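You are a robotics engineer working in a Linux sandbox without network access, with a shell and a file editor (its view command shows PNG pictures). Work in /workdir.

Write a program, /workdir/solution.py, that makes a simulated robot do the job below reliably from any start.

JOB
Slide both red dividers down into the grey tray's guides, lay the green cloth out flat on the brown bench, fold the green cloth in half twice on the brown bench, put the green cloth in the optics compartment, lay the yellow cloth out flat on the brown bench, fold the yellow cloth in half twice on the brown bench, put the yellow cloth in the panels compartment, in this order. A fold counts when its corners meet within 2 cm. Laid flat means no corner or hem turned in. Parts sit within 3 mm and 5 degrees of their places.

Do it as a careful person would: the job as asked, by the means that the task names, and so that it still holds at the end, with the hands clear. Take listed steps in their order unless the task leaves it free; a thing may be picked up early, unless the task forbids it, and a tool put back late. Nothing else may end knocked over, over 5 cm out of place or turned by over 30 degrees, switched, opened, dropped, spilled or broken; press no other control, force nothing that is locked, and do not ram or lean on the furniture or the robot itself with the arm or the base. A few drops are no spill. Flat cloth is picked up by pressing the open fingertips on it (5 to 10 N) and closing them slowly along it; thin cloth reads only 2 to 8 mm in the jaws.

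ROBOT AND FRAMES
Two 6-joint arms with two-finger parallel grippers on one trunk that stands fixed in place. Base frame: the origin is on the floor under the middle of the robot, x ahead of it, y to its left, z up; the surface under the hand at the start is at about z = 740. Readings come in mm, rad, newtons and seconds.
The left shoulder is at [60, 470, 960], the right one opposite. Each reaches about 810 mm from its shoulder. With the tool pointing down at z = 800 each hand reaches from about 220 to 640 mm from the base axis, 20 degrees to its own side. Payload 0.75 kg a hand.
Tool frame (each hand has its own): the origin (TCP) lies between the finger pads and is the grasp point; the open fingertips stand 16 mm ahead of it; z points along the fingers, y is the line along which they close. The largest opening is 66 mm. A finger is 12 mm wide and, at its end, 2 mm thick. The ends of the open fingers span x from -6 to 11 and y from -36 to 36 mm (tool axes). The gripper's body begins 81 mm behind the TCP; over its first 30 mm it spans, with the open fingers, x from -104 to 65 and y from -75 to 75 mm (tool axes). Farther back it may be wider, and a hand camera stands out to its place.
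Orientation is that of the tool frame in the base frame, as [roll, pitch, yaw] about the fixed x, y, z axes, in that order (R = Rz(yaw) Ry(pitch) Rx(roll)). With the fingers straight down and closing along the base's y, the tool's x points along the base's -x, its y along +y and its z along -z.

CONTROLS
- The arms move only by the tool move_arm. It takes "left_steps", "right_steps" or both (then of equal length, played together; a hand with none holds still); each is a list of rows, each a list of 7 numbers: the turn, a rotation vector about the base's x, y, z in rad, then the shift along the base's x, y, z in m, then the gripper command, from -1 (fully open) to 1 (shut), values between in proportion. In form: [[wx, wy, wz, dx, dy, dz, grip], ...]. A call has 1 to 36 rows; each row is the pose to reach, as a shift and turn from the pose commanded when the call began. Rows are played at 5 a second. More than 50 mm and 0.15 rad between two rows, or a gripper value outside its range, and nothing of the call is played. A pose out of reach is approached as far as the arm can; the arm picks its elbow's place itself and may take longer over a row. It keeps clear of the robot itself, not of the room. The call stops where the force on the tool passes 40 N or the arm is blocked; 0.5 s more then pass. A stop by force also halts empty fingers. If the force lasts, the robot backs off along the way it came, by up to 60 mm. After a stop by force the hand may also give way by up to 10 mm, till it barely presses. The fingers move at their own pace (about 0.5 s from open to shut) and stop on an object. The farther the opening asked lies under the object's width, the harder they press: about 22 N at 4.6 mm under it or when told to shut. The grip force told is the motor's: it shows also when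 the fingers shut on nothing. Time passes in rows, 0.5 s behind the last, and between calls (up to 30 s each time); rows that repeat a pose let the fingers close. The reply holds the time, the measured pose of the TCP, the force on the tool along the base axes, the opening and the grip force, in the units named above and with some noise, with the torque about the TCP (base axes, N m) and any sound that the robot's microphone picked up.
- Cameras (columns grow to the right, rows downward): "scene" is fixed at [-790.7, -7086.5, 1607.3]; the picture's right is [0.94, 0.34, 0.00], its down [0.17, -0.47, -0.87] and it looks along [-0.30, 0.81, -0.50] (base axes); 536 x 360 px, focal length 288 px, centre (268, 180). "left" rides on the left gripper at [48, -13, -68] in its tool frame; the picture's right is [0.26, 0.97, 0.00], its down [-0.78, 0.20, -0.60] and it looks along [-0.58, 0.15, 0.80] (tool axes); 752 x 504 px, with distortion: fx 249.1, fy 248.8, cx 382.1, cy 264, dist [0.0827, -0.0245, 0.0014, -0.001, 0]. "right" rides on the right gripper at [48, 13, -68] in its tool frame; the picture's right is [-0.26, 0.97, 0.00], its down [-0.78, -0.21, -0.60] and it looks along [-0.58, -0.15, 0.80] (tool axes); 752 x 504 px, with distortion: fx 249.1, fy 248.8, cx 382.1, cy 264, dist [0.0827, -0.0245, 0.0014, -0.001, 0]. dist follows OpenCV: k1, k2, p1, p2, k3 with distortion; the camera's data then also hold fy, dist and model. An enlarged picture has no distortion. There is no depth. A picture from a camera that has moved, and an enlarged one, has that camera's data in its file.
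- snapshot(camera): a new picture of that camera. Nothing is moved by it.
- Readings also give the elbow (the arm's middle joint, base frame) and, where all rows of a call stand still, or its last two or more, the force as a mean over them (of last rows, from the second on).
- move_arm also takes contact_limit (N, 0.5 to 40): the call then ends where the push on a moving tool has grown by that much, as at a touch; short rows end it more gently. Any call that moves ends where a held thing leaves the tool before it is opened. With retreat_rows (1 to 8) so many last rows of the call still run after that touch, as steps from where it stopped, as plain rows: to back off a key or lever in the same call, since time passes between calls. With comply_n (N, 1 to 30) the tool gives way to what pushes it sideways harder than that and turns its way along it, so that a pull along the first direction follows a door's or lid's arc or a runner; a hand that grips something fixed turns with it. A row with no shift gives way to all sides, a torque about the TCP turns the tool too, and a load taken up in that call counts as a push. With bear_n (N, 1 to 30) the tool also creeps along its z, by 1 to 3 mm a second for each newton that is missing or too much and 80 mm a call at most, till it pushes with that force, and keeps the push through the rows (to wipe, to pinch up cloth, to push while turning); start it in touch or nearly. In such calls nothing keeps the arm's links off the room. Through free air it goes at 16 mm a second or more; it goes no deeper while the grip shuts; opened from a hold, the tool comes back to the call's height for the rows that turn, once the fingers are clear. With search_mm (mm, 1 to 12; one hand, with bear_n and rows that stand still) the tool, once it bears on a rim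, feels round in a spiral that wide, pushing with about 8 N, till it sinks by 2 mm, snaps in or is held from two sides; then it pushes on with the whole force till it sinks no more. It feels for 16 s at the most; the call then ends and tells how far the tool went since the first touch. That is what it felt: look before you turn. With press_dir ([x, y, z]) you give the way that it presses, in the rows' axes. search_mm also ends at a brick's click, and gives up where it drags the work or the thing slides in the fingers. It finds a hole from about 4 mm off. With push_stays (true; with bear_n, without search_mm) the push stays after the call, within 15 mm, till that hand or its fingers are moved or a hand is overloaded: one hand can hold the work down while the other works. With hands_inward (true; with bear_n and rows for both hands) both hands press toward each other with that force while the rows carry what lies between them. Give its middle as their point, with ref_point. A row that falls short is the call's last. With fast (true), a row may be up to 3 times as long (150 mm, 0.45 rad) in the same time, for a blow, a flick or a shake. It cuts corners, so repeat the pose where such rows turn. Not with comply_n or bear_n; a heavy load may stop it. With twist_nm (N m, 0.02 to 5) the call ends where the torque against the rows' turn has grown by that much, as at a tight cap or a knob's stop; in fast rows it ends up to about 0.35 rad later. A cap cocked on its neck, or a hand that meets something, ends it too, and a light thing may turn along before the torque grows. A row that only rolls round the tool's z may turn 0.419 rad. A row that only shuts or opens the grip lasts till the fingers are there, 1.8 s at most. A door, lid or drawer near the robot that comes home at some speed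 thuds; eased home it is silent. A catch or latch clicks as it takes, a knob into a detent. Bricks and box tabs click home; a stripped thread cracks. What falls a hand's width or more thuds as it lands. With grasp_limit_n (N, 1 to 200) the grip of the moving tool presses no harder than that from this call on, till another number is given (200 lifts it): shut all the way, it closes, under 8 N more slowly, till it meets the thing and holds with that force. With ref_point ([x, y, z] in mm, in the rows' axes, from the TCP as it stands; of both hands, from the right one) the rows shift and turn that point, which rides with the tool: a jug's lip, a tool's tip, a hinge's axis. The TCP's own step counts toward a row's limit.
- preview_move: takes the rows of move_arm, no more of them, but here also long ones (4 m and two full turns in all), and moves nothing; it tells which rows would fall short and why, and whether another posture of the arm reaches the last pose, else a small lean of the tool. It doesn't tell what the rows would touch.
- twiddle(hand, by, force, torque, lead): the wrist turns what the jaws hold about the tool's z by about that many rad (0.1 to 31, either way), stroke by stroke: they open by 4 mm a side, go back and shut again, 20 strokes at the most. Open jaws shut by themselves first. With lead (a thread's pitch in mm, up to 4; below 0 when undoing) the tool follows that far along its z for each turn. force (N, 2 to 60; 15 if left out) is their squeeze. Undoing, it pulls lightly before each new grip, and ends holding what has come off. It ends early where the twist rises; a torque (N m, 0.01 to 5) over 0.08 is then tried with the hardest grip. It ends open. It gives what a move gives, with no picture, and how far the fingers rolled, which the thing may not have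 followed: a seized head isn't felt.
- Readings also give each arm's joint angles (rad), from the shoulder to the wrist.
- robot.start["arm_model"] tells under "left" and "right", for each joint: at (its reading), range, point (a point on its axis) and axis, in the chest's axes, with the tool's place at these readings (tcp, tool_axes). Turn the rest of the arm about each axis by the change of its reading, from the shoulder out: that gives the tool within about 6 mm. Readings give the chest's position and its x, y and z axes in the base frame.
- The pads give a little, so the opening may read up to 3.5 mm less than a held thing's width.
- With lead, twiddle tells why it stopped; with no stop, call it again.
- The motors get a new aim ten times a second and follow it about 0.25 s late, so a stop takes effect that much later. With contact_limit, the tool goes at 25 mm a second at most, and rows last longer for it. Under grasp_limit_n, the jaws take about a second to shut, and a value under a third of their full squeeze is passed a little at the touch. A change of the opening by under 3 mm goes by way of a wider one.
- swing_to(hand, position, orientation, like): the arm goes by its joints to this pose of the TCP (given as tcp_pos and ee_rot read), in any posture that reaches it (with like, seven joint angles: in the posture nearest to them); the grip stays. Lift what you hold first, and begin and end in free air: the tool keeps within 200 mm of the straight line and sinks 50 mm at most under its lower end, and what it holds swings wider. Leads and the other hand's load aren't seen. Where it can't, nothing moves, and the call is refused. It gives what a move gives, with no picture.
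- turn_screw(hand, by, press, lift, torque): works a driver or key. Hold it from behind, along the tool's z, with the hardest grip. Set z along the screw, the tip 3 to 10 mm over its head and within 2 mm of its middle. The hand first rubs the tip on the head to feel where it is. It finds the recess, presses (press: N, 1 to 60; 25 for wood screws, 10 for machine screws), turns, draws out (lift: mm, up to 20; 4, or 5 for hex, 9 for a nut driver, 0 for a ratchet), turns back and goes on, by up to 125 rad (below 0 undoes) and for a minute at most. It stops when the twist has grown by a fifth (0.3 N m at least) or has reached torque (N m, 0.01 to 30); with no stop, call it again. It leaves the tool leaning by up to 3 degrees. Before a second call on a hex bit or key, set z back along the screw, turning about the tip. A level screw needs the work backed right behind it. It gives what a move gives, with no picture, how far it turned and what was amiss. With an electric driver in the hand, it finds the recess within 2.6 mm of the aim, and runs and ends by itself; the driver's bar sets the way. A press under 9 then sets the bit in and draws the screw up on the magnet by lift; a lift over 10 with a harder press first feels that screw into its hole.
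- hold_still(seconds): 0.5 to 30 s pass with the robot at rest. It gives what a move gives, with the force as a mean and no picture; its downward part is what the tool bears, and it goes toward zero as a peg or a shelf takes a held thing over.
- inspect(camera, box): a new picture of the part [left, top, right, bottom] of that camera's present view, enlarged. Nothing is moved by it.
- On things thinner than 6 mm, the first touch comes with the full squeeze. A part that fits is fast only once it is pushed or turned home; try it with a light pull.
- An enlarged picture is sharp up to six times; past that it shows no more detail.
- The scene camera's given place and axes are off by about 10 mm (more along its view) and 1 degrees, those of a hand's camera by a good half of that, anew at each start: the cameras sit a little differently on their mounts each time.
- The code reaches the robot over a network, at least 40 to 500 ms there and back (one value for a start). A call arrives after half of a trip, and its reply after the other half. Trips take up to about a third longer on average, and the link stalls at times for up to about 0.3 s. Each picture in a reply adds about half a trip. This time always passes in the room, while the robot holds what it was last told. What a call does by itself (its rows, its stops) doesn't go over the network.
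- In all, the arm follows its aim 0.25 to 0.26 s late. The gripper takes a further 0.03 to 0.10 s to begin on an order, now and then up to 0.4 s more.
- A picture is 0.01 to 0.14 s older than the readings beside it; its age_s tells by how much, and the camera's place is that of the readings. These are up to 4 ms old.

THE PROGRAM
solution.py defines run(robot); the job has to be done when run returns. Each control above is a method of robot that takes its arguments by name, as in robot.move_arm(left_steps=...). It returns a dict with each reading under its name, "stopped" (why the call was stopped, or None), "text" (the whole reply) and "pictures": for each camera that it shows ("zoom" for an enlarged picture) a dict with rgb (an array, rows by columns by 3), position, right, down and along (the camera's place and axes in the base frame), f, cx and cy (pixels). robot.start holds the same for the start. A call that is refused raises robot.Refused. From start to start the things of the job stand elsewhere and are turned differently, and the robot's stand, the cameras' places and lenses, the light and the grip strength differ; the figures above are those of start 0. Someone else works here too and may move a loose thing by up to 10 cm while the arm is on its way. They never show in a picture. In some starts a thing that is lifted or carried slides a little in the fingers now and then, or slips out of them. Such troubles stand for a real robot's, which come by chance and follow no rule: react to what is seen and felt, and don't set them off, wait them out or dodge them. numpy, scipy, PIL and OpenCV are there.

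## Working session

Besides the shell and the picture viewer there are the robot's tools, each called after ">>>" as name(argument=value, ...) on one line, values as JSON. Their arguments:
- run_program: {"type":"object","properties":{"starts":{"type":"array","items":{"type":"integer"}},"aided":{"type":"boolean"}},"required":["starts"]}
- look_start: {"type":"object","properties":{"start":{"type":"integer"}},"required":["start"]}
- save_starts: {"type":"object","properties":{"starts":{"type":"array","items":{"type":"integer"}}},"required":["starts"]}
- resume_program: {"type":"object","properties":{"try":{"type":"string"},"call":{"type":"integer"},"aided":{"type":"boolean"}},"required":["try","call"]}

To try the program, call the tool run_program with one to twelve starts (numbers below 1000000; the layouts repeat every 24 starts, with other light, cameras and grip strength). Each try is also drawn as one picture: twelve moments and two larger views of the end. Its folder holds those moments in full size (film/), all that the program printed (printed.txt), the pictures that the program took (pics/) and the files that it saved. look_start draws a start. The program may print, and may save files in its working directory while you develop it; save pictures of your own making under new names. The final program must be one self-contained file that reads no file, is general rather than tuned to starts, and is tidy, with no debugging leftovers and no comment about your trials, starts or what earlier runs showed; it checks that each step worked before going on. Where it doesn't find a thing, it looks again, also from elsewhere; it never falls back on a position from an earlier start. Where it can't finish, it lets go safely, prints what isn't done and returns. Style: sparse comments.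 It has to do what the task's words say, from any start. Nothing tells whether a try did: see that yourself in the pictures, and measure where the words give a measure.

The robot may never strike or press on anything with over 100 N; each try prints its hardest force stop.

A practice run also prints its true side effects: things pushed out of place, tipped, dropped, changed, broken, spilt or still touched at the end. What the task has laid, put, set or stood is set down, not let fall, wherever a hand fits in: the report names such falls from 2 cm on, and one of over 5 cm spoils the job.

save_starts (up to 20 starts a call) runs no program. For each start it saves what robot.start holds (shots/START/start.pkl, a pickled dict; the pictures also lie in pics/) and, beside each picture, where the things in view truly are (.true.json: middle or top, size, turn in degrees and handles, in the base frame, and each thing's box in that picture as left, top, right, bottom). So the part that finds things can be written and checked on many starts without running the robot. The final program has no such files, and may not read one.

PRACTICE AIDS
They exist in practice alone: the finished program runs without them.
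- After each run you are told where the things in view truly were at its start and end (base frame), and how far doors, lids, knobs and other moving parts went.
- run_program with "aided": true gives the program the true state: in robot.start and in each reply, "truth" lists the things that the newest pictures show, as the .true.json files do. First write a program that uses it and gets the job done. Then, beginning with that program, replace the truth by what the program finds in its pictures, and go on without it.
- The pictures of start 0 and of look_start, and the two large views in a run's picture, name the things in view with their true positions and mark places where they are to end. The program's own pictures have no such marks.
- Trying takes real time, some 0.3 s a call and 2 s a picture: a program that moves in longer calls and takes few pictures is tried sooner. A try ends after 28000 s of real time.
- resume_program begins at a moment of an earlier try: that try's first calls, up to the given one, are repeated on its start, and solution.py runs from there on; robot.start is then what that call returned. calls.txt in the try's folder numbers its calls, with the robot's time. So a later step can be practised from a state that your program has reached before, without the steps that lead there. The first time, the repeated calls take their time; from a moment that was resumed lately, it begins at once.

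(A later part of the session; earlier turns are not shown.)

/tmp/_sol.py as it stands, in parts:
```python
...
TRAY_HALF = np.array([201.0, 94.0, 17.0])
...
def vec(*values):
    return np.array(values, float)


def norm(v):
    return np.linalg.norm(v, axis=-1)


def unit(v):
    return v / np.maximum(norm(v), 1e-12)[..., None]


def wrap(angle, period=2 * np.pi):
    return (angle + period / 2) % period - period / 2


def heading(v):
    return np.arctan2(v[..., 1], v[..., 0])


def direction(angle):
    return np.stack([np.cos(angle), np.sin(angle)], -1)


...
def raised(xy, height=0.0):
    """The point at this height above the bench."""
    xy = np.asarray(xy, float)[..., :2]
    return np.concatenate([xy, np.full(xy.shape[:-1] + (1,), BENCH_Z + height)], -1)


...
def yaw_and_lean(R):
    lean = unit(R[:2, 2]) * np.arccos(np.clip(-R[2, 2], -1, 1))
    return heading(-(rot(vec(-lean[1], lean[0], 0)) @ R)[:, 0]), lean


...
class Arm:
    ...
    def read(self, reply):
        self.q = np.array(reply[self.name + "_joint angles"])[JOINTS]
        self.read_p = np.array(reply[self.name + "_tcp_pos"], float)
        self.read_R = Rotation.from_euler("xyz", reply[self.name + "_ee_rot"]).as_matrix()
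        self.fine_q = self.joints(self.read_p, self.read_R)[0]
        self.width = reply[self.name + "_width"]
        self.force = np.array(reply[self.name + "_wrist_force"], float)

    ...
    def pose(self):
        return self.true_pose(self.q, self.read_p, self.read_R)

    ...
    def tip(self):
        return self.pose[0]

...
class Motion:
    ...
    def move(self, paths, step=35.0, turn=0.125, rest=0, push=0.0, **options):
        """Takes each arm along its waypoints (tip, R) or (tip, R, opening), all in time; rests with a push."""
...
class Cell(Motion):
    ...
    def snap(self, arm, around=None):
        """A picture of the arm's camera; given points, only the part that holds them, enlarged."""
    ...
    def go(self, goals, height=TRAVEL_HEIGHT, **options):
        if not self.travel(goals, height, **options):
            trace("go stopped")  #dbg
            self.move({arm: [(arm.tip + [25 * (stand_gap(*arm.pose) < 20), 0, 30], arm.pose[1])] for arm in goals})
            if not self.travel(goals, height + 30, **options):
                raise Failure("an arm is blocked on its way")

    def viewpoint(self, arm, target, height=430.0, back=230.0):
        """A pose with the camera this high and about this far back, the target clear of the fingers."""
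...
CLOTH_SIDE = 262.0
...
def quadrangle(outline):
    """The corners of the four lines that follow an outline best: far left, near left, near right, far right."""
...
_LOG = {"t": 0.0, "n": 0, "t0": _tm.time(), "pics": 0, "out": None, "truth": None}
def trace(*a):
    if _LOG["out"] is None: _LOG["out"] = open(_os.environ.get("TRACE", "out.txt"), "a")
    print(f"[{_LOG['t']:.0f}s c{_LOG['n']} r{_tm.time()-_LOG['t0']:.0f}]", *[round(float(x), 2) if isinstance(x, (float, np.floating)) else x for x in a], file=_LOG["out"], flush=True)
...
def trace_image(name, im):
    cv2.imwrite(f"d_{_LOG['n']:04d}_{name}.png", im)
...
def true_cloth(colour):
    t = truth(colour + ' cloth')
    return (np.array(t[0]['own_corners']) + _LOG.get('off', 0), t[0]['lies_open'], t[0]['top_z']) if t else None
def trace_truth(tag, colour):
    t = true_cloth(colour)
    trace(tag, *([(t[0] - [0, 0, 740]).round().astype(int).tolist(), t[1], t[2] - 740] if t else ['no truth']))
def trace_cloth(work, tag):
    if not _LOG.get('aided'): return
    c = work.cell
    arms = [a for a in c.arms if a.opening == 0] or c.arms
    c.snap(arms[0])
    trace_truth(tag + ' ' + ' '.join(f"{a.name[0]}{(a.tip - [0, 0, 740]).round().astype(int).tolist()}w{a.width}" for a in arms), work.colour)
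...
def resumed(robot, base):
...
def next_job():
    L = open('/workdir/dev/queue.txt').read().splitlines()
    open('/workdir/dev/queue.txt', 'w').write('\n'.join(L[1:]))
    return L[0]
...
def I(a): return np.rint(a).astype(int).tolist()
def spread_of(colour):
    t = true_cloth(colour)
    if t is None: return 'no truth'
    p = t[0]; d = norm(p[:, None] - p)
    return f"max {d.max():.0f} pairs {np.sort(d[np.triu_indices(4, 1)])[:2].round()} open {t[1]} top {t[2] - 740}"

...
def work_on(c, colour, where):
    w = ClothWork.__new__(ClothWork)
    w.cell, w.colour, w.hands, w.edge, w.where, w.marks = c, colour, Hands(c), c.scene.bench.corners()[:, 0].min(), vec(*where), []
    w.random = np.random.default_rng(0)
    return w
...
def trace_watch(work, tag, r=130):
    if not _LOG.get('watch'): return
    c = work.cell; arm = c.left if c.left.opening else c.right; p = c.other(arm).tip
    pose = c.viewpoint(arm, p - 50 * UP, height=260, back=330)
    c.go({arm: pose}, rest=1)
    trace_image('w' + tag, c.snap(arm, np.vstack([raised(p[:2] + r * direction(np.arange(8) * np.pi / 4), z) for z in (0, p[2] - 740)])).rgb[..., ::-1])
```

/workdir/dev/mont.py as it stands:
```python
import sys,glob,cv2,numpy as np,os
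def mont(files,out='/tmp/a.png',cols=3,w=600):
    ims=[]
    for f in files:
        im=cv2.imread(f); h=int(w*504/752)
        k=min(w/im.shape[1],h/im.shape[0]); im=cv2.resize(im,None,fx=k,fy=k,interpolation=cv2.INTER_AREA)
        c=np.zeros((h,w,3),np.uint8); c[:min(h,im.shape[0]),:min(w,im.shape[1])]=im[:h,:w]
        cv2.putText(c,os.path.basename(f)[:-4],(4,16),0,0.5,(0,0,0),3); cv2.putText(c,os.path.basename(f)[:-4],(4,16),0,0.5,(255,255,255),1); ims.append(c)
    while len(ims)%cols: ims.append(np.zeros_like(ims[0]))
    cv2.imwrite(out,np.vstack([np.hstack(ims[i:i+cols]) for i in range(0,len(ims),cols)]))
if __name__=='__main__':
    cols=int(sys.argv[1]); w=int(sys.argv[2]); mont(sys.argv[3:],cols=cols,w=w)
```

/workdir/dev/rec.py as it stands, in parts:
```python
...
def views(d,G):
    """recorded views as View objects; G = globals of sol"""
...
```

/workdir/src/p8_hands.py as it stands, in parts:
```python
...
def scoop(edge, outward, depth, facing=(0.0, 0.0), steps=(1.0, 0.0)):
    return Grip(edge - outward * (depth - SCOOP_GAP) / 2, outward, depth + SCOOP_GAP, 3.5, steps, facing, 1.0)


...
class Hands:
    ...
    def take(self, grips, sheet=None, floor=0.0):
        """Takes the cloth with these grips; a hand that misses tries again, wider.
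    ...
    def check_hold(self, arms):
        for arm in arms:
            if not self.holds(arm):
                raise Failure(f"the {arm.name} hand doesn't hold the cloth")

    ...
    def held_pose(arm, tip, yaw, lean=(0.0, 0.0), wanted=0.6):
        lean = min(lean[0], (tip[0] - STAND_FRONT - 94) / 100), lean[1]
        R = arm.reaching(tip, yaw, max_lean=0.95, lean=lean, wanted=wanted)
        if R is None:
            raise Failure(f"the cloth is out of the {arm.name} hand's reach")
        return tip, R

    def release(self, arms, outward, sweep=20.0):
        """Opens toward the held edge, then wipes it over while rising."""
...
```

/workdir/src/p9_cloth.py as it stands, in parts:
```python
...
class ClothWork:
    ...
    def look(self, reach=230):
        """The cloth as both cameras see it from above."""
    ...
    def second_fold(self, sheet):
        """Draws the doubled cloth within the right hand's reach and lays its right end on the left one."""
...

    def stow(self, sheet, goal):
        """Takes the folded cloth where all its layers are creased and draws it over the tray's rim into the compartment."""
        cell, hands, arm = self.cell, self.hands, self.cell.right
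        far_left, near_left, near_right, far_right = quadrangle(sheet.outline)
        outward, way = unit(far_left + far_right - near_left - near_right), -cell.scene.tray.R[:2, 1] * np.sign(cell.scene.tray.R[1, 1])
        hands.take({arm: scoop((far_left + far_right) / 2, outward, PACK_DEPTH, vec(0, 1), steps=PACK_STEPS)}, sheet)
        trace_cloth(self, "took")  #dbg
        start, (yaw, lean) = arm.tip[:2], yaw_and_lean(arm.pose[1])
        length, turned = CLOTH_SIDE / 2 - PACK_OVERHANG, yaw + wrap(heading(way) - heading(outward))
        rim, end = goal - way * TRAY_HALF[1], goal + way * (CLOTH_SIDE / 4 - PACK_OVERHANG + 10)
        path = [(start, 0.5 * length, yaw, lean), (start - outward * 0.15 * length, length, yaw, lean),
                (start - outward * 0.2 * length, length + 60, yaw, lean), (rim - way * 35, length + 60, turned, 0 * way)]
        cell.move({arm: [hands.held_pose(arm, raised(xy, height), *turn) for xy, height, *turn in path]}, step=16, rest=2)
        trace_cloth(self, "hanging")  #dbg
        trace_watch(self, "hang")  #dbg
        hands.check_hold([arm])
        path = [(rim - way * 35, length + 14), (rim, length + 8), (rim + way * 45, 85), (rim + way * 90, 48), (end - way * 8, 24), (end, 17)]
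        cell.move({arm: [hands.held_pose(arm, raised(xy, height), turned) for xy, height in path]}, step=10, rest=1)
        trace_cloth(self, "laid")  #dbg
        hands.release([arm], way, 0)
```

View /tmp/a.png

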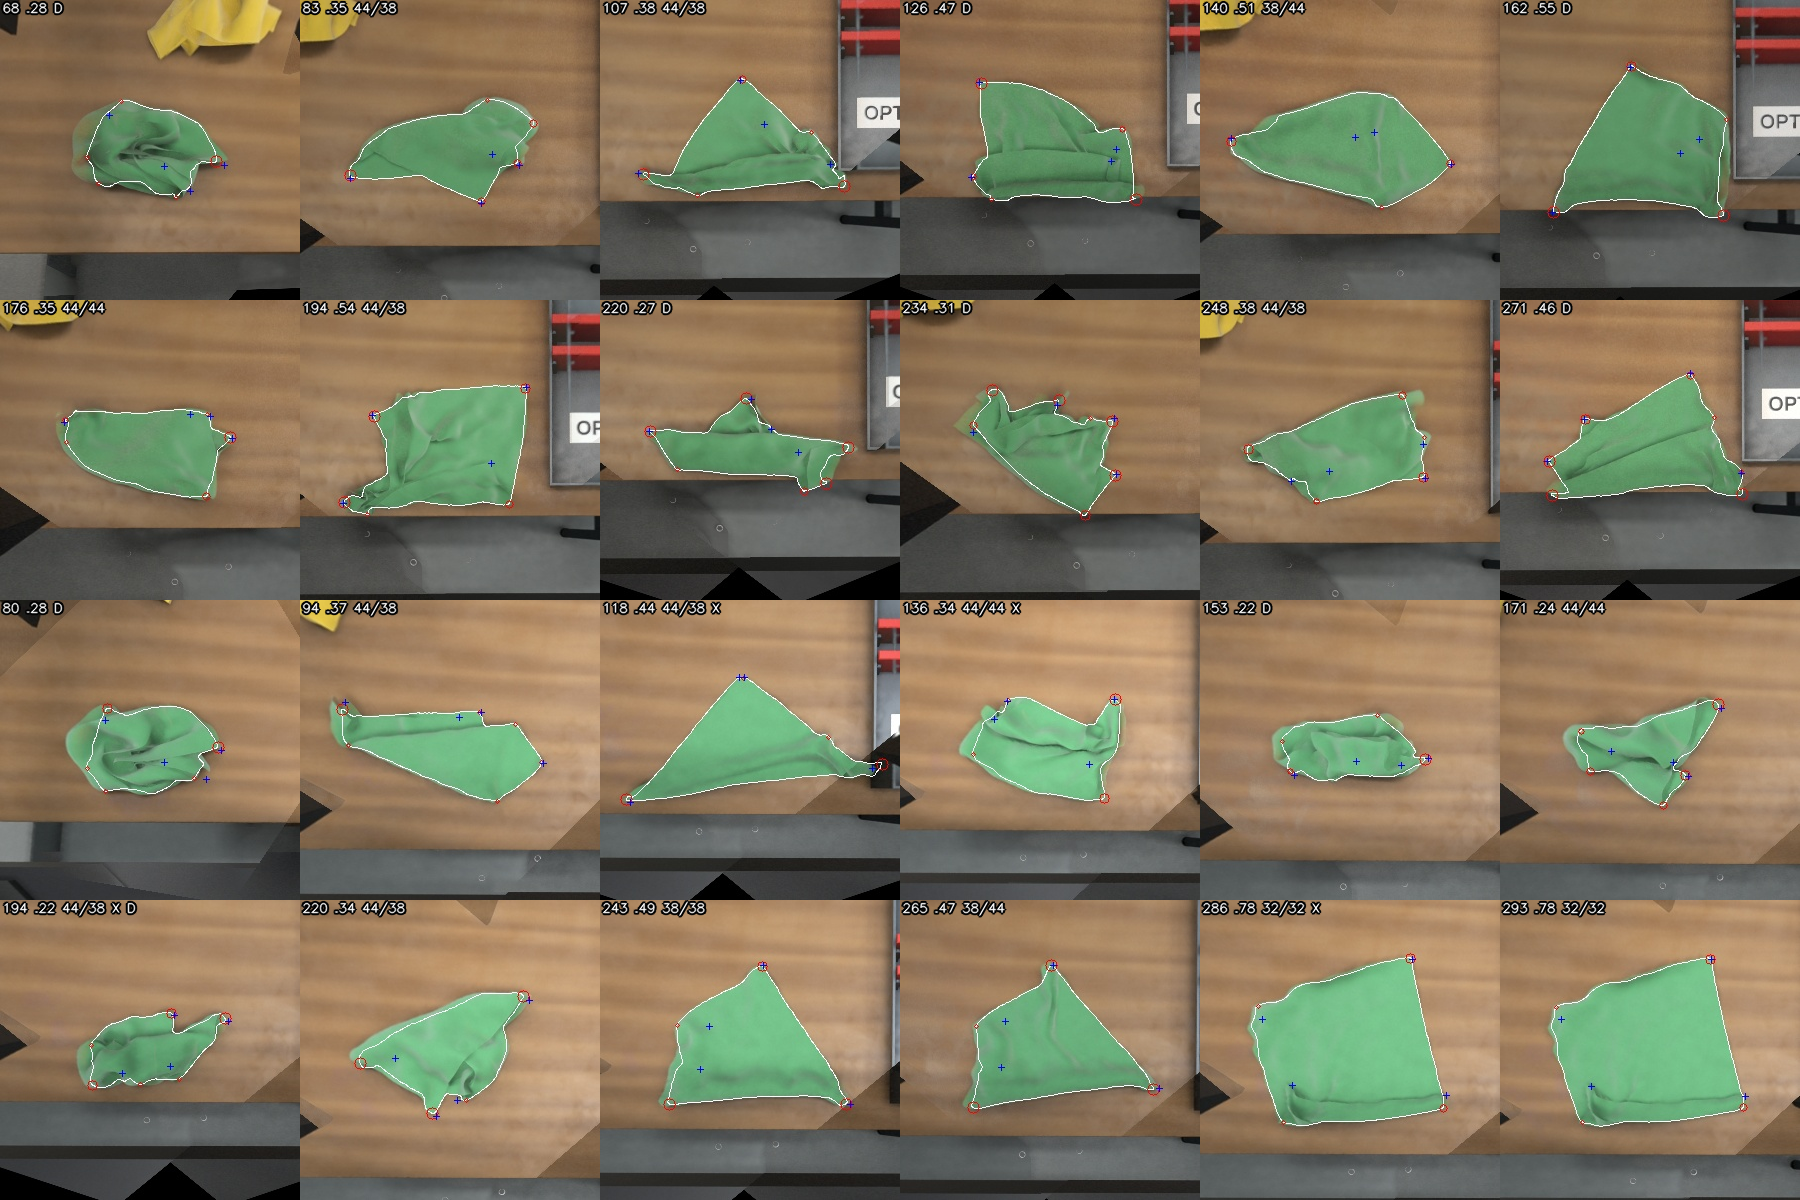

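```bash
cd /workdir; cat dev/x16.py; cat dev/build.py; ls runs/054_start4 | head -30; tail -5 runs/054_start4/out.txt | cut -c1-200; grep -n "^32[3-7]" runs/054_start4/calls.txt | cut -c1-100
cat > dev/x28.py <<'E'
def run(robot):
    c=resumed(robot,'054_start4'); w=work_on(c,'green',(360,0)); _LOG['watch']=1
    sheet=w.look(190); trace('RES F1',spread_of(w.colour))
    w.second_fold(sheet); sheet=w.look(120); trace('RES F2',spread_of(w.colour))
    trace_image('pack',sheet.views[0].rgb[...,::-1]); trace_image('packr',sheet.views[1].rgb[...,::-1])
E
python dev/build.py dev/x28.py
```

```text
def run(robot):
    c=resumed(robot,'040_start4'); w=work_on(c,'green',(400,0)); _LOG['watch']=1
    sheet=w.look(); trace('RES flat',spread_of(w.colour))
    w.first_fold(sheet); sheet=w.look(190); trace('RES F1',spread_of(w.colour))
    w.second_fold(sheet); sheet=w.look(150); trace('RES F2',spread_of(w.colour))
import sys,glob,re
def build(final=False,extra=None,upto=None):
    parts=sorted(glob.glob('/workdir/src/p*.py'))
    txt=[open(p).read().rstrip()+'\n' for p in parts]
    if final:
        s='\n\n'.join(txt)
        return ''.join(l for l in s.splitlines(True) if not l.rstrip().endswith('#dbg'))
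    s='\n\n'.join(txt)+'\n\n'+open('/workdir/dev/dbg.py').read()
    for e in extra or []: s+='\n\n'+open(e).read()
    if extra: s+='\n\n_run=run\ndef run(robot):\n    import traceback\n    try: _run(robot)\n    except Exception as e: trace("CRASH",traceback.format_exc()); print("CRASH",repr(e)[:100])\n'
    return s
if __name__=='__main__':
    a=sys.argv[1:]
    s=build('--final' in a,[x for x in a if not x.startswith('--')])
    compile(s,'solution.py','exec'); open('/workdir/solution.py','w').write(s); print('built',len(s.splitlines()),'lines')
calls.txt
d_0003_sheet.jpg
d_0037_sheet.jpg
d_0057_sheet.jpg
film
film.png
out.txt
pics
printed.txt
rec.pkl
solution.py
state.pkl
[587s c51 r116] turned r[345, 64, 14]w1.1 [[276, 74, 1], [276, 55, 5], [283, 68, 9], [239, -60, 1]] 0.32 30.0
[591s c54 r121] released l[254, 151, 233]w66.0 r[346, 93, 72]w19.9 [[276, 73, 1], [276, 55, 5], [284, 69, 10], [239, -60, 1]] 0.32 29.0
[595s c57 r124] look green area 0.313 sure 1.00 sides [143. 185. 171. 123.] gaps [ 2.8 13.  31.8  0.2] [[407, 74], [265, 71], [251, -113], [410, -49]]
[595s c57 r124]    truth [[276, 73, 1], [276, 55, 5], [284, 69, 10], [239, -60, 1]] 0.32 29.0
[595s c57 r124] RES F2 max 138 pairs [13. 17.] open 0.32 top 29.0
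323:323 562.1 s move_arm
324:324 562.2 s inspect
325:325 562.5 s inspect
326:326 565.6 s move_arm
327:327 565.8 s snapshot
built 2170 lines
```

>>> resume_program(try="054_start4", call=325, aided=true)

```text
start 4: the program ran to its end; ended at 605 s after 28 calls; force stops 0; side effects: none; picture: runs/057_start4/film.png
truly, at the start (base frame, mm): divider middle [348.0, -4.0, 762.0], turned 78.0 degrees; divider middle [535.0, -49.0, 762.0], turned 160.0 degrees; green cloth middle [342.0, 351.0, 758.0], its own corners [[341.0, 342.0, 740.0], [301.0, 293.0, 761.0], [333.0, 328.0, 807.0], [436.0, 407.0, 741.0]], 26% lying open; brown bench top [585.0, 0.0, 740.0], turned -90.0 degrees; optics compartment top [365.0, -310.0, 744.0], turned -90.0 degrees; yellow cloth middle [586.0, 267.0, 756.0], its own corners [[526.0, 355.0, 746.0], [574.0, 286.0, 740.0], [597.0, 140.0, 741.0], [635.0, 279.0, 750.0]], 22% lying open; panels compartment top [589.0, -310.0, 744.0], turned -90.0 degrees; cloth tray middle [477.0, -310.0, 757.0], turned -90.0 degrees
truly, at the end (base frame, mm): divider middle [498.0, -310.0, 766.0], turned 90.0 degrees; divider middle [456.0, -310.0, 766.0], turned 90.0 degrees; green cloth middle [331.0, -1.0, 744.0], its own corners [[260.0, 50.0, 741.0], [265.0, 49.0, 742.0], [262.0, 51.0, 746.0], [262.0, 44.0, 746.0]], 27% lying open; brown bench top [585.0, 0.0, 740.0], turned -90.0 degrees; optics compartment top [365.0, -310.0, 744.0], turned -90.0 degrees; yellow cloth middle [591.0, 338.0, 754.0], its own corners [[582.0, 351.0, 740.0], [589.0, 335.0, 741.0], [650.0, 283.0, 741.0], [620.0, 352.0, 748.0]], 20% lying open; panels compartment top [589.0, -310.0, 744.0], turned -90.0 degrees
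```

```bash
cd /workdir; cat runs/057_start4/out.txt | cut -c1-200; python dev/mont.py 3 600 runs/057_start4/d_*sheet.jpg runs/057_start4/d_*pack*.png
```

```text
[564s c3 r113] look green area 0.508 sure 1.00 sides [128. 257. 132. 271.] gaps [3.1 1.4 0.7 5.7] [[374, 146], [248, 121], [287, -133], [419, -122]]
[564s c3 r113]    truth [[242, 120, 1], [248, 117, 11], [285, -133, 1], [284, -128, 1]] 0.51 12.0
[564s c3 r113] RES F1 max 257 pairs [ 5. 12.] open 0.51 top 12.0
[567s c5 r117] motion [-0.15 -0.06] 0.28 0.49 61
[575s c9 r133] closed [([2.6, -2.8, 2.5], 5.0)]
[576s c10 r138] took [('r', 2.1, 9, 0.12)]
[576s c11 r140] took r[345, -97, 19]w2.1 [[242, 120, 1], [248, 117, 11], [287, -119, 11], [285, -116, 8]] 0.47 35.0
[582s c13 r160] drawn [ 14.41 -88.84] r[358, -186, 43]w2.1 [[259, 48, 1], [264, 44, 11], [293, -201, 31], [292, -199, 27]] 0.49 49.0
[582s c14 r161] motion [ 15.88 -74.84] -1.72 0.51 230
[586s c16 r174] motion [ 15.97 -75.26] -1.63 0.52 211
[589s c18 r186] turned r[328, 53, 16]w2.1 [[259, 52, 1], [265, 52, 2], [262, 54, 6], [264, 50, 7]] 0.26 25.0
[593s c21 r195] released l[253, 151, 232]w66.0 r[324, 81, 77]w20.2 [[259, 52, 1], [265, 52, 2], [262, 54, 6], [262, 48, 6]] 0.27 17.0
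[605s c28 r221] look green area 0.258 sure 1.00 sides [131. 133. 134. 130.] gaps [3.6 4.3 2.6 1.9] [[391, 74], [262, 53], [283, -78], [415, -54]]
[605s c28 r221]    truth [[261, 51, 1], [266, 50, 2], [263, 52, 6], [263, 45, 6]] 0.27 16.0
[605s c28 r221] RES F2 max 8 pairs [5. 5.] open 0.27 top 16.0
```

View /tmp/a.png

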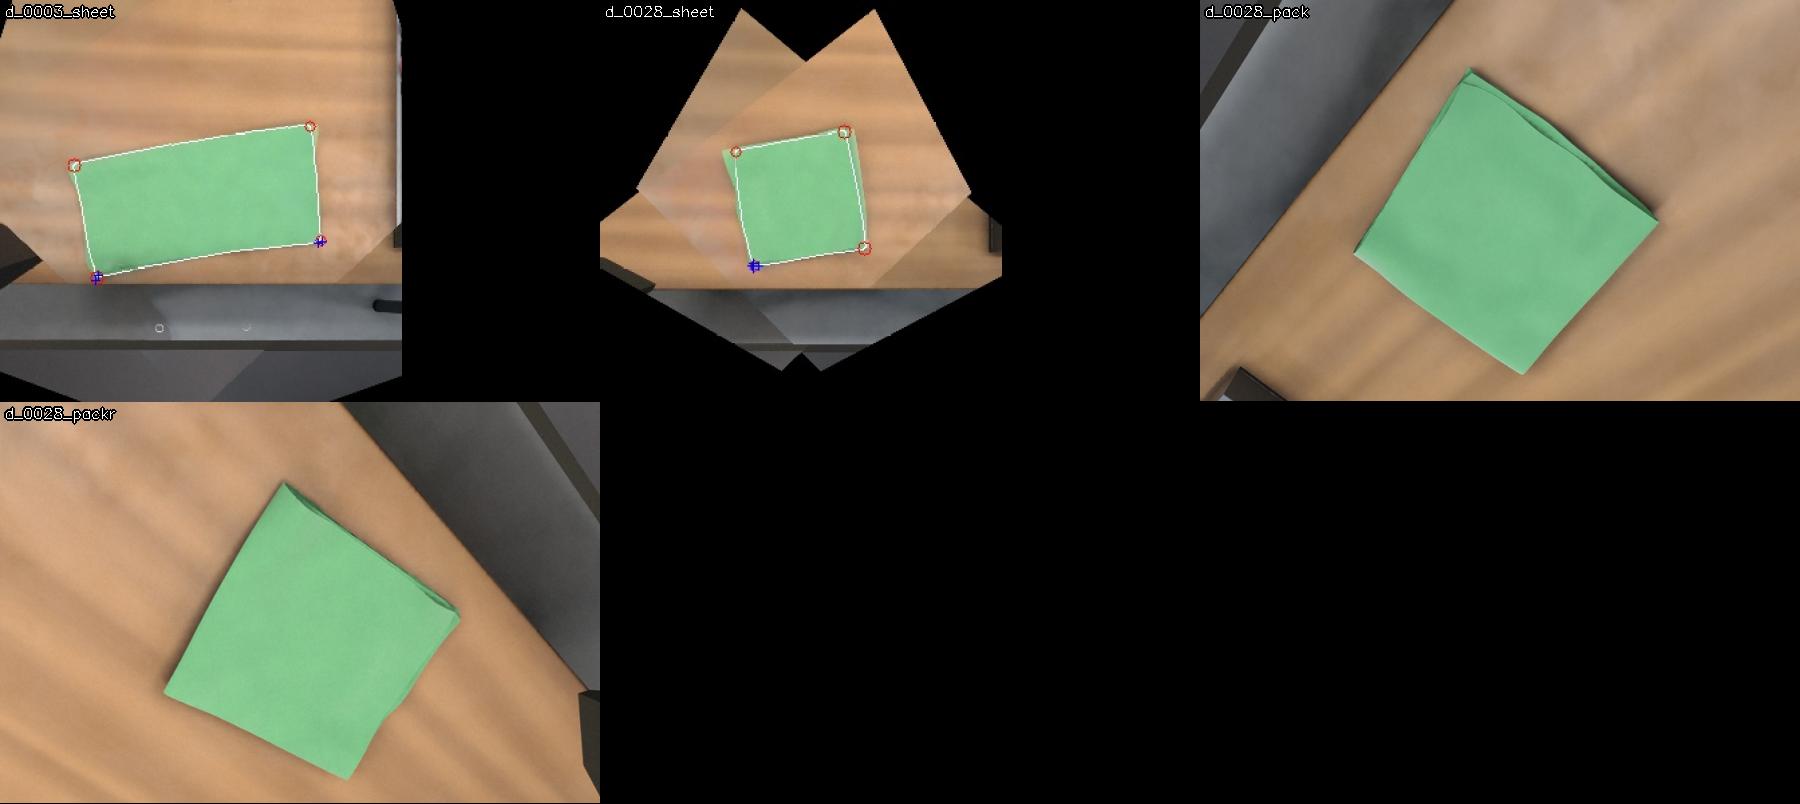

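```bash
cd /workdir; python - <<'E'
import re
s=open('src/p9_cloth.py').read()
i=s.index('    def stow(')
s=s[:i]+'''    def stow(self, sheet, goal):
        """Takes the folded cloth by its last crease and draws it over the tray's rim into the compartment."""
        cell, hands, arm = self.cell, self.hands, self.cell.right
        far_left, near_left, near_right, far_right = quadrangle(sheet.outline)
        outward, way = unit(far_right + near_right - far_left - near_left), -cell.scene.tray.R[:2, 1] * np.sign(cell.scene.tray.R[1, 1])
        hands.take({arm: scoop((far_right + near_right) / 2, outward, PACK_DEPTH, vec(1, 0), steps=PACK_STEPS)}, sheet)
        trace_cloth(self, "took")  #dbg
        start, (yaw, lean) = arm.tip[:2], yaw_and_lean(arm.pose[1])
        length, turned = CLOTH_SIDE / 2 - PACK_OVERHANG, yaw + wrap(heading(way) - heading(outward))
        rim, end = goal - way * TRAY_HALF[1], goal + way * (CLOTH_SIDE / 4 - PACK_OVERHANG)
        path = [(start, 0.5 * length, yaw, lean), (start - outward * 0.15 * length, length, yaw, lean),
                (start - outward * 0.2 * length, length + 25, yaw, lean), (rim - way * 35, length + 25, turned, 0 * way)]
        cell.move({arm: [hands.held_pose(arm, raised(xy, height), *turn) for xy, height, *turn in path]}, step=16, rest=2)
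        trace_cloth(self, "hanging")  #dbg
        trace_watch(self, "hang")  #dbg
        hands.check_hold([arm])
        path = [(rim - way * 35, length + 14), (rim, length + 8), (rim + way * 45, 85), (rim + way * 90, 48), (end - way * 8, 24), (end, 17)]
        cell.move({arm: [hands.held_pose(arm, raised(xy, height), turned) for xy, height in path]}, step=10, rest=1)
        trace_cloth(self, "laid")  #dbg
        hands.release([arm], way, 0)
'''
open('src/p9_cloth.py','w').write(s)
E
cat > dev/x29.py <<'E'
def run(robot):
    global PACK_DEPTH,PACK_STEPS,PACK_OVERHANG
    k,PACK_DEPTH,PACK_STEPS,PACK_OVERHANG=job=eval(next_job()); trace('JOB',job)
    c=resumed(robot,'054_start4'); w=work_on(c,'green',(338,0)); _LOG['watch']=1
    sheet=w.look(120)
    t=c.scene.tray; goal=sorted([t.centre[:2]+s*112*t.R[:2,0] for s in (1,-1)],key=lambda p:p[0])[k]
    w.stow(sheet,goal)
    c.go({c.right:(*c.viewpoint(c.right,raised(goal),height=300,back=60),66)},rest=1)
    trace_image('in',c.snap(c.right,raised(goal+130*direction(np.arange(8)*np.pi/4))).rgb[...,::-1])
    trace('RES stow',spread_of(w.colour)); trace_truth('END '+str(I(goal)),w.colour)
E
python dev/build.py dev/x29.py; printf '1,36,(3,2),24\n1,36,(4.5,3),24\n1,24,(3,2),17' > dev/queue.txt
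```

```text
built 2175 lines
```

>>> resume_program(try="057_start4", call=353, aided=true)

```text
start 4: the program ran to its end; ended at 641 s after 20 calls; force stops 0; side effects: none; picture: runs/058_start4/film.png
truly, at the start (base frame, mm): divider middle [348.0, -4.0, 762.0], turned 78.0 degrees; divider middle [535.0, -49.0, 762.0], turned 160.0 degrees; green cloth middle [342.0, 351.0, 758.0], its own corners [[341.0, 342.0, 740.0], [301.0, 293.0, 761.0], [333.0, 328.0, 807.0], [436.0, 407.0, 741.0]], 26% lying open; brown bench top [585.0, 0.0, 740.0], turned -90.0 degrees; optics compartment top [365.0, -310.0, 744.0], turned -90.0 degrees; yellow cloth middle [586.0, 267.0, 756.0], its own corners [[526.0, 355.0, 746.0], [574.0, 286.0, 740.0], [597.0, 140.0, 741.0], [635.0, 279.0, 750.0]], 22% lying open; panels compartment top [589.0, -310.0, 744.0], turned -90.0 degrees; cloth tray middle [477.0, -310.0, 757.0], turned -90.0 degrees
truly, at the end (base frame, mm): divider middle [498.0, -310.0, 766.0], turned 90.0 degrees; divider middle [456.0, -310.0, 766.0], turned 90.0 degrees; green cloth middle [589.0, -278.0, 754.0], its own corners [[530.0, -224.0, 745.0], [591.0, -185.0, 775.0], [571.0, -187.0, 791.0], [530.0, -249.0, 749.0]], 30% lying open; brown bench top [585.0, 0.0, 740.0], turned -90.0 degrees; optics compartment top [365.0, -310.0, 744.0], turned -90.0 degrees; yellow cloth middle [591.0, 338.0, 754.0], its own corners [[582.0, 351.0, 740.0], [589.0, 335.0, 741.0], [650.0, 283.0, 741.0], [620.0, 352.0, 748.0]], 20% lying open; panels compartment top [589.0, -310.0, 744.0], turned -90.0 degrees; cloth tray middle [477.0, -310.0, 757.0], turned -90.0 degrees
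```

>>> resume_program(try="057_start4", call=353, aided=true)

```text
start 4: the program ran to its end; ended at 641 s after 20 calls; force stops 0; side effects: none; picture: runs/059_start4/film.png
truly, at the start (base frame, mm): divider middle [348.0, -4.0, 762.0], turned 78.0 degrees; divider middle [535.0, -49.0, 762.0], turned 160.0 degrees; green cloth middle [342.0, 351.0, 758.0], its own corners [[341.0, 342.0, 740.0], [301.0, 293.0, 761.0], [333.0, 328.0, 807.0], [436.0, 407.0, 741.0]], 26% lying open; brown bench top [585.0, 0.0, 740.0], turned -90.0 degrees; optics compartment top [365.0, -310.0, 744.0], turned -90.0 degrees; yellow cloth middle [586.0, 267.0, 756.0], its own corners [[526.0, 355.0, 746.0], [574.0, 286.0, 740.0], [597.0, 140.0, 741.0], [635.0, 279.0, 750.0]], 22% lying open; panels compartment top [589.0, -310.0, 744.0], turned -90.0 degrees; cloth tray middle [477.0, -310.0, 757.0], turned -90.0 degrees
truly, at the end (base frame, mm): divider middle [498.0, -310.0, 766.0], turned 90.0 degrees; divider middle [456.0, -310.0, 766.0], turned 90.0 degrees; green cloth middle [568.0, -361.0, 779.0], its own corners [[572.0, -425.0, 741.0], [575.0, -298.0, 744.0], [572.0, -297.0, 745.0], [508.0, -378.0, 751.0]], 20% lying open; brown bench top [585.0, 0.0, 740.0], turned -90.0 degrees; optics compartment top [365.0, -310.0, 744.0], turned -90.0 degrees; yellow cloth middle [591.0, 338.0, 754.0], its own corners [[582.0, 351.0, 740.0], [589.0, 335.0, 741.0], [650.0, 283.0, 741.0], [620.0, 352.0, 748.0]], 20% lying open; panels compartment top [589.0, -310.0, 744.0], turned -90.0 degrees; cloth tray middle [477.0, -310.0, 757.0], turned -90.0 degrees
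```

>>> resume_program(try="057_start4", call=353, aided=true)

```text
start 4: the program ran to its end; ended at 642 s after 22 calls; force stops 0; side effects: none; picture: runs/060_start4/film.png
truly, at the start (base frame, mm): divider middle [348.0, -4.0, 762.0], turned 78.0 degrees; divider middle [535.0, -49.0, 762.0], turned 160.0 degrees; green cloth middle [342.0, 351.0, 758.0], its own corners [[341.0, 342.0, 740.0], [301.0, 293.0, 761.0], [333.0, 328.0, 807.0], [436.0, 407.0, 741.0]], 26% lying open; brown bench top [585.0, 0.0, 740.0], turned -90.0 degrees; optics compartment top [365.0, -310.0, 744.0], turned -90.0 degrees; yellow cloth middle [586.0, 267.0, 756.0], its own corners [[526.0, 355.0, 746.0], [574.0, 286.0, 740.0], [597.0, 140.0, 741.0], [635.0, 279.0, 750.0]], 22% lying open; panels compartment top [589.0, -310.0, 744.0], turned -90.0 degrees; cloth tray middle [477.0, -310.0, 757.0], turned -90.0 degrees
truly, at the end (base frame, mm): divider middle [498.0, -310.0, 766.0], turned 90.0 degrees; divider middle [456.0, -310.0, 766.0], turned 90.0 degrees; green cloth middle [581.0, -304.0, 747.0], its own corners [[517.0, -244.0, 745.0], [523.0, -246.0, 746.0], [523.0, -242.0, 750.0], [522.0, -244.0, 751.0]], 26% lying open; brown bench top [585.0, 0.0, 740.0], turned -90.0 degrees; optics compartment top [365.0, -310.0, 744.0], turned -90.0 degrees; yellow cloth middle [591.0, 338.0, 754.0], its own corners [[582.0, 351.0, 740.0], [589.0, 335.0, 741.0], [650.0, 283.0, 741.0], [620.0, 352.0, 748.0]], 20% lying open; panels compartment top [589.0, -310.0, 744.0], turned -90.0 degrees; cloth tray middle [477.0, -310.0, 757.0], turned -90.0 degrees
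```

```bash
cd /workdir; for r in 058 059 060; do grep -v "look\|   truth\|motion" runs/${r}_start4/out.txt | cut -c1-200; done; python dev/mont.py 4 450 runs/0{58,59,60}_start4/d_*.png
```

```text
[0s c0 r104] JOB (1, 36, (3, 2), 24)
[618s c8 r135] closed [([6.2, -3.8, 1.8], 9.4)]
[620s c9 r141] took [('r', 8.5, 9, 0.07)]
[620s c10 r142] took r[337, -26, 20]w8.5 [[260, 67, 1], [266, 65, 2], [263, 67, 5], [263, 59, 6]] 0.23 39.0
[626s c12 r171] hanging r[591, -183, 131]w8.5 [[554, -210, 1], [604, -121, 2], [558, -115, 3], [542, -185, 26]] 0.14 149.0
[636s c16 r199] laid r[591, -349, 15]w8.5 [[531, -223, 5], [593, -182, 28], [572, -180, 41], [530, -248, 10]] 0.3 50.0
[641s c20 r209] RES stow max 92 pairs [25. 26.] open 0.3 top 52.0
[641s c20 r209] END [591, -310] [[531, -223, 5], [592, -184, 35], [572, -186, 51], [531, -248, 9]] 0.3 52.0
[0s c0 r1] JOB (1, 36, (4.5, 3), 24)
[618s c8 r26] closed [([5.5, -2.9, 2.1], 1.9)]
[620s c9 r33] took [('r', 1.8, 9, 0.1)]
[620s c10 r34] took r[337, -26, 19]w1.8 [[252, 82, 1], [257, 81, 3], [257, 80, 6], [253, 48, 5]] 0.24 46.0
[626s c12 r65] hanging r[592, -182, 132]w1.8 [[523, -200, 3], [539, -164, 1], [538, -161, 4], [550, -137, 41]] 0.11 146.0
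[636s c16 r106] laid r[590, -350, 16]w1.8 [[510, -224, 10], [567, -189, 36], [565, -191, 43], [515, -262, 9]] 0.28 55.0
[641s c20 r129] RES stow max 128 pairs [ 3. 80.] open 0.2 top 108.0
[641s c20 r129] END [591, -310] [[573, -424, 1], [576, -297, 4], [573, -296, 5], [509, -377, 11]] 0.2 108.0
[0s c0 r1] JOB (1, 24, (3, 2), 17)
[618s c10 r32] closed [([5.5, -3.9, 2.1], 3.1)]
[620s c11 r39] took [('r', 2.5, 9, 0.09)]
[620s c12 r40] took r[341, -38, 21]w2.5 [[259, 57, 1], [265, 56, 3], [262, 59, 5], [261, 52, 5]] 0.23 37.0
[627s c14 r65] hanging r[590, -184, 137]w2.5 [[537, -199, 11], [547, -180, 14], [545, -173, 11], [546, -173, 15]] 0.08 158.0
[636s c18 r100] laid r[591, -355, 17]w2.5 [[518, -243, 5], [524, -245, 6], [524, -242, 10], [524, -244, 11]] 0.24 32.0
[641s c22 r111] RES stow max 8 pairs [2. 5.] open 0.26 top 20.0
[641s c22 r111] END [591, -310] [[518, -243, 5], [524, -245, 6], [524, -241, 10], [523, -243, 11]] 0.26 20.0
```

View /tmp/a.png

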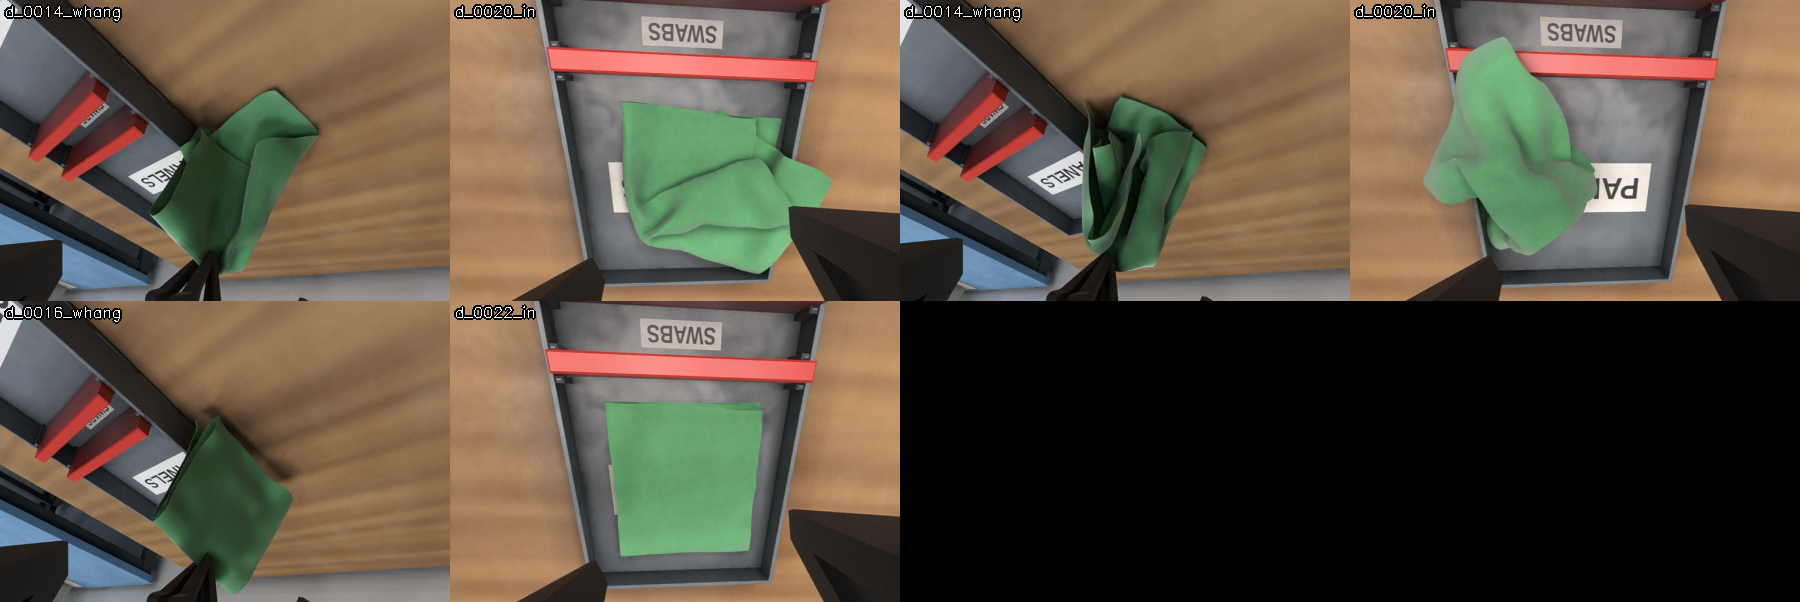

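```bash
cd /workdir; cat > dev/x30.py <<'E'
def run(robot):
    c=resumed(robot,'054_start4'); w=work_on(c,'green',(338,0)); h=w.hands; arm=c.right
    while open('/workdir/dev/queue.txt').read().strip():
        d,st=job=eval(next_job())
        sheet=w.look(130); fl,nl,nr,fr=quadrangle(sheet.outline); out=unit(fr+nr-fl-nl); t0=true_cloth('green')[0]
        h.take({arm:scoop((fr+nr)/2,out,d,vec(1,0),steps=st)},sheet)
        c.snap(arm); t1=true_cloth('green')[0]
        start,(yaw,lean)=arm.tip[:2],yaw_and_lean(arm.pose[1]); L=131-0.7*d
        c.move({arm:[h.held_pose(arm,raised(start-out*a*L,z),yaw,lean) for a,z in ((0,.5*L),(.15,L),(.3,L+30),(.8,L+30),(.8,L+30))]},step=16,rest=2)
        c.snap(arm); t2=true_cloth('green')[0]; top=arm.tip; wd=arm.width
        c.move({arm:[h.held_pose(arm,raised(start+out*a,z),yaw,lean) for a,z in ((-95,L),(-70,.7*L),(-30,.35*L),(-10,24),(0,13))]},step=12,rest=1)
        h.release([arm],out,0); c.snap(arm); t3=true_cloth('green')[0]
        trace('RES',job,'w',wd,'slid',I((t0-t1)[:,:2]@out),'hang',I(norm(t2-top)),'z',I(t2[:,2]-740),spread_of('green'))
        w.where=start-50*out
        if norm(t3[:,None]-t3).max()>18: return
E
python dev/build.py dev/x30.py; printf '24,(2,1)\n18,(2,1)\n18,(3,2)\n28,(2,1)\n24,(3.5,3)\n14,(2,1)\n20,(1,1)' > dev/queue.txt
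```

```text
built 2180 lines
```

>>> resume_program(try="057_start4", call=353, aided=true)

```text
start 4: the program ran to its end; ended at 631 s after 17 calls; force stops 0; side effects: none; picture: runs/061_start4/film.png
truly, at the start (base frame, mm): divider middle [348.0, -4.0, 762.0], turned 78.0 degrees; divider middle [535.0, -49.0, 762.0], turned 160.0 degrees; green cloth middle [342.0, 351.0, 758.0], its own corners [[341.0, 342.0, 740.0], [301.0, 293.0, 761.0], [333.0, 328.0, 807.0], [436.0, 407.0, 741.0]], 26% lying open; brown bench top [585.0, 0.0, 740.0], turned -90.0 degrees; optics compartment top [365.0, -310.0, 744.0], turned -90.0 degrees; yellow cloth middle [586.0, 267.0, 756.0], its own corners [[526.0, 355.0, 746.0], [574.0, 286.0, 740.0], [597.0, 140.0, 741.0], [635.0, 279.0, 750.0]], 22% lying open; panels compartment top [589.0, -310.0, 744.0], turned -90.0 degrees; cloth tray middle [477.0, -310.0, 757.0], turned -90.0 degrees
truly, at the end (base frame, mm): divider middle [498.0, -310.0, 766.0], turned 90.0 degrees; divider middle [456.0, -310.0, 766.0], turned 90.0 degrees; green cloth middle [328.0, -2.0, 749.0], its own corners [[258.0, 14.0, 741.0], [266.0, 34.0, 740.0], [259.0, 44.0, 743.0], [259.0, 48.0, 744.0]], 25% lying open; brown bench top [585.0, 0.0, 740.0], turned -90.0 degrees; optics compartment top [365.0, -310.0, 744.0], turned -90.0 degrees; yellow cloth middle [591.0, 338.0, 754.0], its own corners [[582.0, 351.0, 740.0], [589.0, 335.0, 741.0], [650.0, 283.0, 741.0], [620.0, 352.0, 748.0]], 20% lying open; panels compartment top [589.0, -310.0, 744.0], turned -90.0 degrees; cloth tray middle [477.0, -310.0, 757.0], turned -90.0 degrees
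```

```bash
cd /workdir; grep -h "RES\|CRASH\|closed" runs/061_start4/out.txt | cut -c1-200; cat dev/queue.txt
```

```text
[617s c9 r25] closed [([3.3, -2.3, 2.1], 3.0)]
[631s c17 r76] RES (24, (2, 1)) w 2.5 slid [6, 5, 6, 6] hang [137, 129, 134, 129] z [27, 29, 27, 32] max 34 pairs [ 4. 13.] open 0.25 top 24.0
18,(2,1)
18,(3,2)
28,(2,1)
24,(3.5,3)
14,(2,1)
20,(1,1)
```

```bash
cd /workdir; sed -i 's/((-95,L),(-70,.7\*L),(-30,.35\*L),(-10,24),(0,13))/((-170,L+15),(-140,.85*L),(-70,.4*L),(-20,24),(0,13))/; s/(.8,L+30),(.8,L+30))/(1.4,L+30),(1.4,L+30))/' dev/x30.py; python dev/build.py dev/x30.py
```

```text
built 2180 lines
```

>>> resume_program(try="057_start4", call=353, aided=true)

```text
start 4: the program ran to its end; ended at 782 s after 101 calls; force stops 0; side effects: none; picture: runs/062_start4/film.png
truly, at the start (base frame, mm): divider middle [348.0, -4.0, 762.0], turned 78.0 degrees; divider middle [535.0, -49.0, 762.0], turned 160.0 degrees; green cloth middle [342.0, 351.0, 758.0], its own corners [[341.0, 342.0, 740.0], [301.0, 293.0, 761.0], [333.0, 328.0, 807.0], [436.0, 407.0, 741.0]], 26% lying open; brown bench top [585.0, 0.0, 740.0], turned -90.0 degrees; optics compartment top [365.0, -310.0, 744.0], turned -90.0 degrees; yellow cloth middle [586.0, 267.0, 756.0], its own corners [[526.0, 355.0, 746.0], [574.0, 286.0, 740.0], [597.0, 140.0, 741.0], [635.0, 279.0, 750.0]], 22% lying open; panels compartment top [589.0, -310.0, 744.0], turned -90.0 degrees; cloth tray middle [477.0, -310.0, 757.0], turned -90.0 degrees
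truly, at the end (base frame, mm): divider middle [498.0, -310.0, 766.0], turned 90.0 degrees; divider middle [456.0, -310.0, 766.0], turned 90.0 degrees; green cloth middle [314.0, 52.0, 744.0], its own corners [[252.0, 107.0, 741.0], [260.0, 116.0, 741.0], [251.0, 114.0, 744.0], [248.0, 110.0, 745.0]], 27% lying open; brown bench top [585.0, 0.0, 740.0], turned -90.0 degrees; optics compartment top [365.0, -310.0, 744.0], turned -90.0 degrees; yellow cloth middle [591.0, 338.0, 754.0], its own corners [[582.0, 351.0, 740.0], [589.0, 335.0, 741.0], [650.0, 283.0, 741.0], [620.0, 352.0, 748.0]], 20% lying open; panels compartment top [589.0, -310.0, 744.0], turned -90.0 degrees; cloth tray middle [477.0, -310.0, 757.0], turned -90.0 degrees
```

```bash
cd /workdir; grep -h "RES\|CRASH\|closed" runs/062_start4/out.txt | cut -c1-200; cat dev/queue.txt
```

```text
[617s c9 r19] closed [([2.8, -0.4, 2.3], 4.0)]
[632s c17 r84] RES (18, (2, 1)) w 3.6 slid [1, 1, 2, 2] hang [138, 133, 135, 131] z [22, 25, 25, 29] max 12 pairs [2. 6.] open 0.26 top 18.0
[646s c25 r103] closed [([2.7, -1.3, 2.3], 3.1)]
[661s c33 r152] RES (18, (3, 2)) w 2.5 slid [5, 5, 6, 5] hang [137, 131, 134, 130] z [23, 25, 23, 27] max 11 pairs [1. 6.] open 0.26 top 18.0
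[678s c43 r180] closed [([2.8, -4.4, 2.4], 2.9)]
[693s c51 r251] RES (28, (2, 1)) w 2.7 slid [14, 14, 15, 12] hang [136, 131, 133, 129] z [19, 21, 21, 25] max 12 pairs [2. 6.] open 0.26 top 18.0
[709s c61 r273] closed [([1.8, -3.3, 2.1], 3.3)]
[724s c69 r338] RES (24, (3.5, 3)) w 2.5 slid [11, 10, 11, 12] hang [135, 132, 135, 131] z [14, 16, 15, 19] max 12 pairs [2. 5.] open 0.27 top 18.0
[738s c77 r362] closed [([1.5, -1.7, 2.5], 3.1)]
[753s c85 r436] RES (14, (2, 1)) w 2.9 slid [-1, -2, 0, 0] hang [136, 132, 135, 130] z [25, 28, 27, 33] max 16 pairs [5. 6.] open 0.26 top 18.0
[766s c93 r458] closed [([1.6, -0.9, 2.3], 2.9)]
[782s c101 r531] RES (20, (1, 1)) w 2.5 slid [2, 1, 3, 4] hang [135, 133, 135, 131] z [20, 21, 21, 25] max 14 pairs [5. 6.] open 0.27 top 18.0
```

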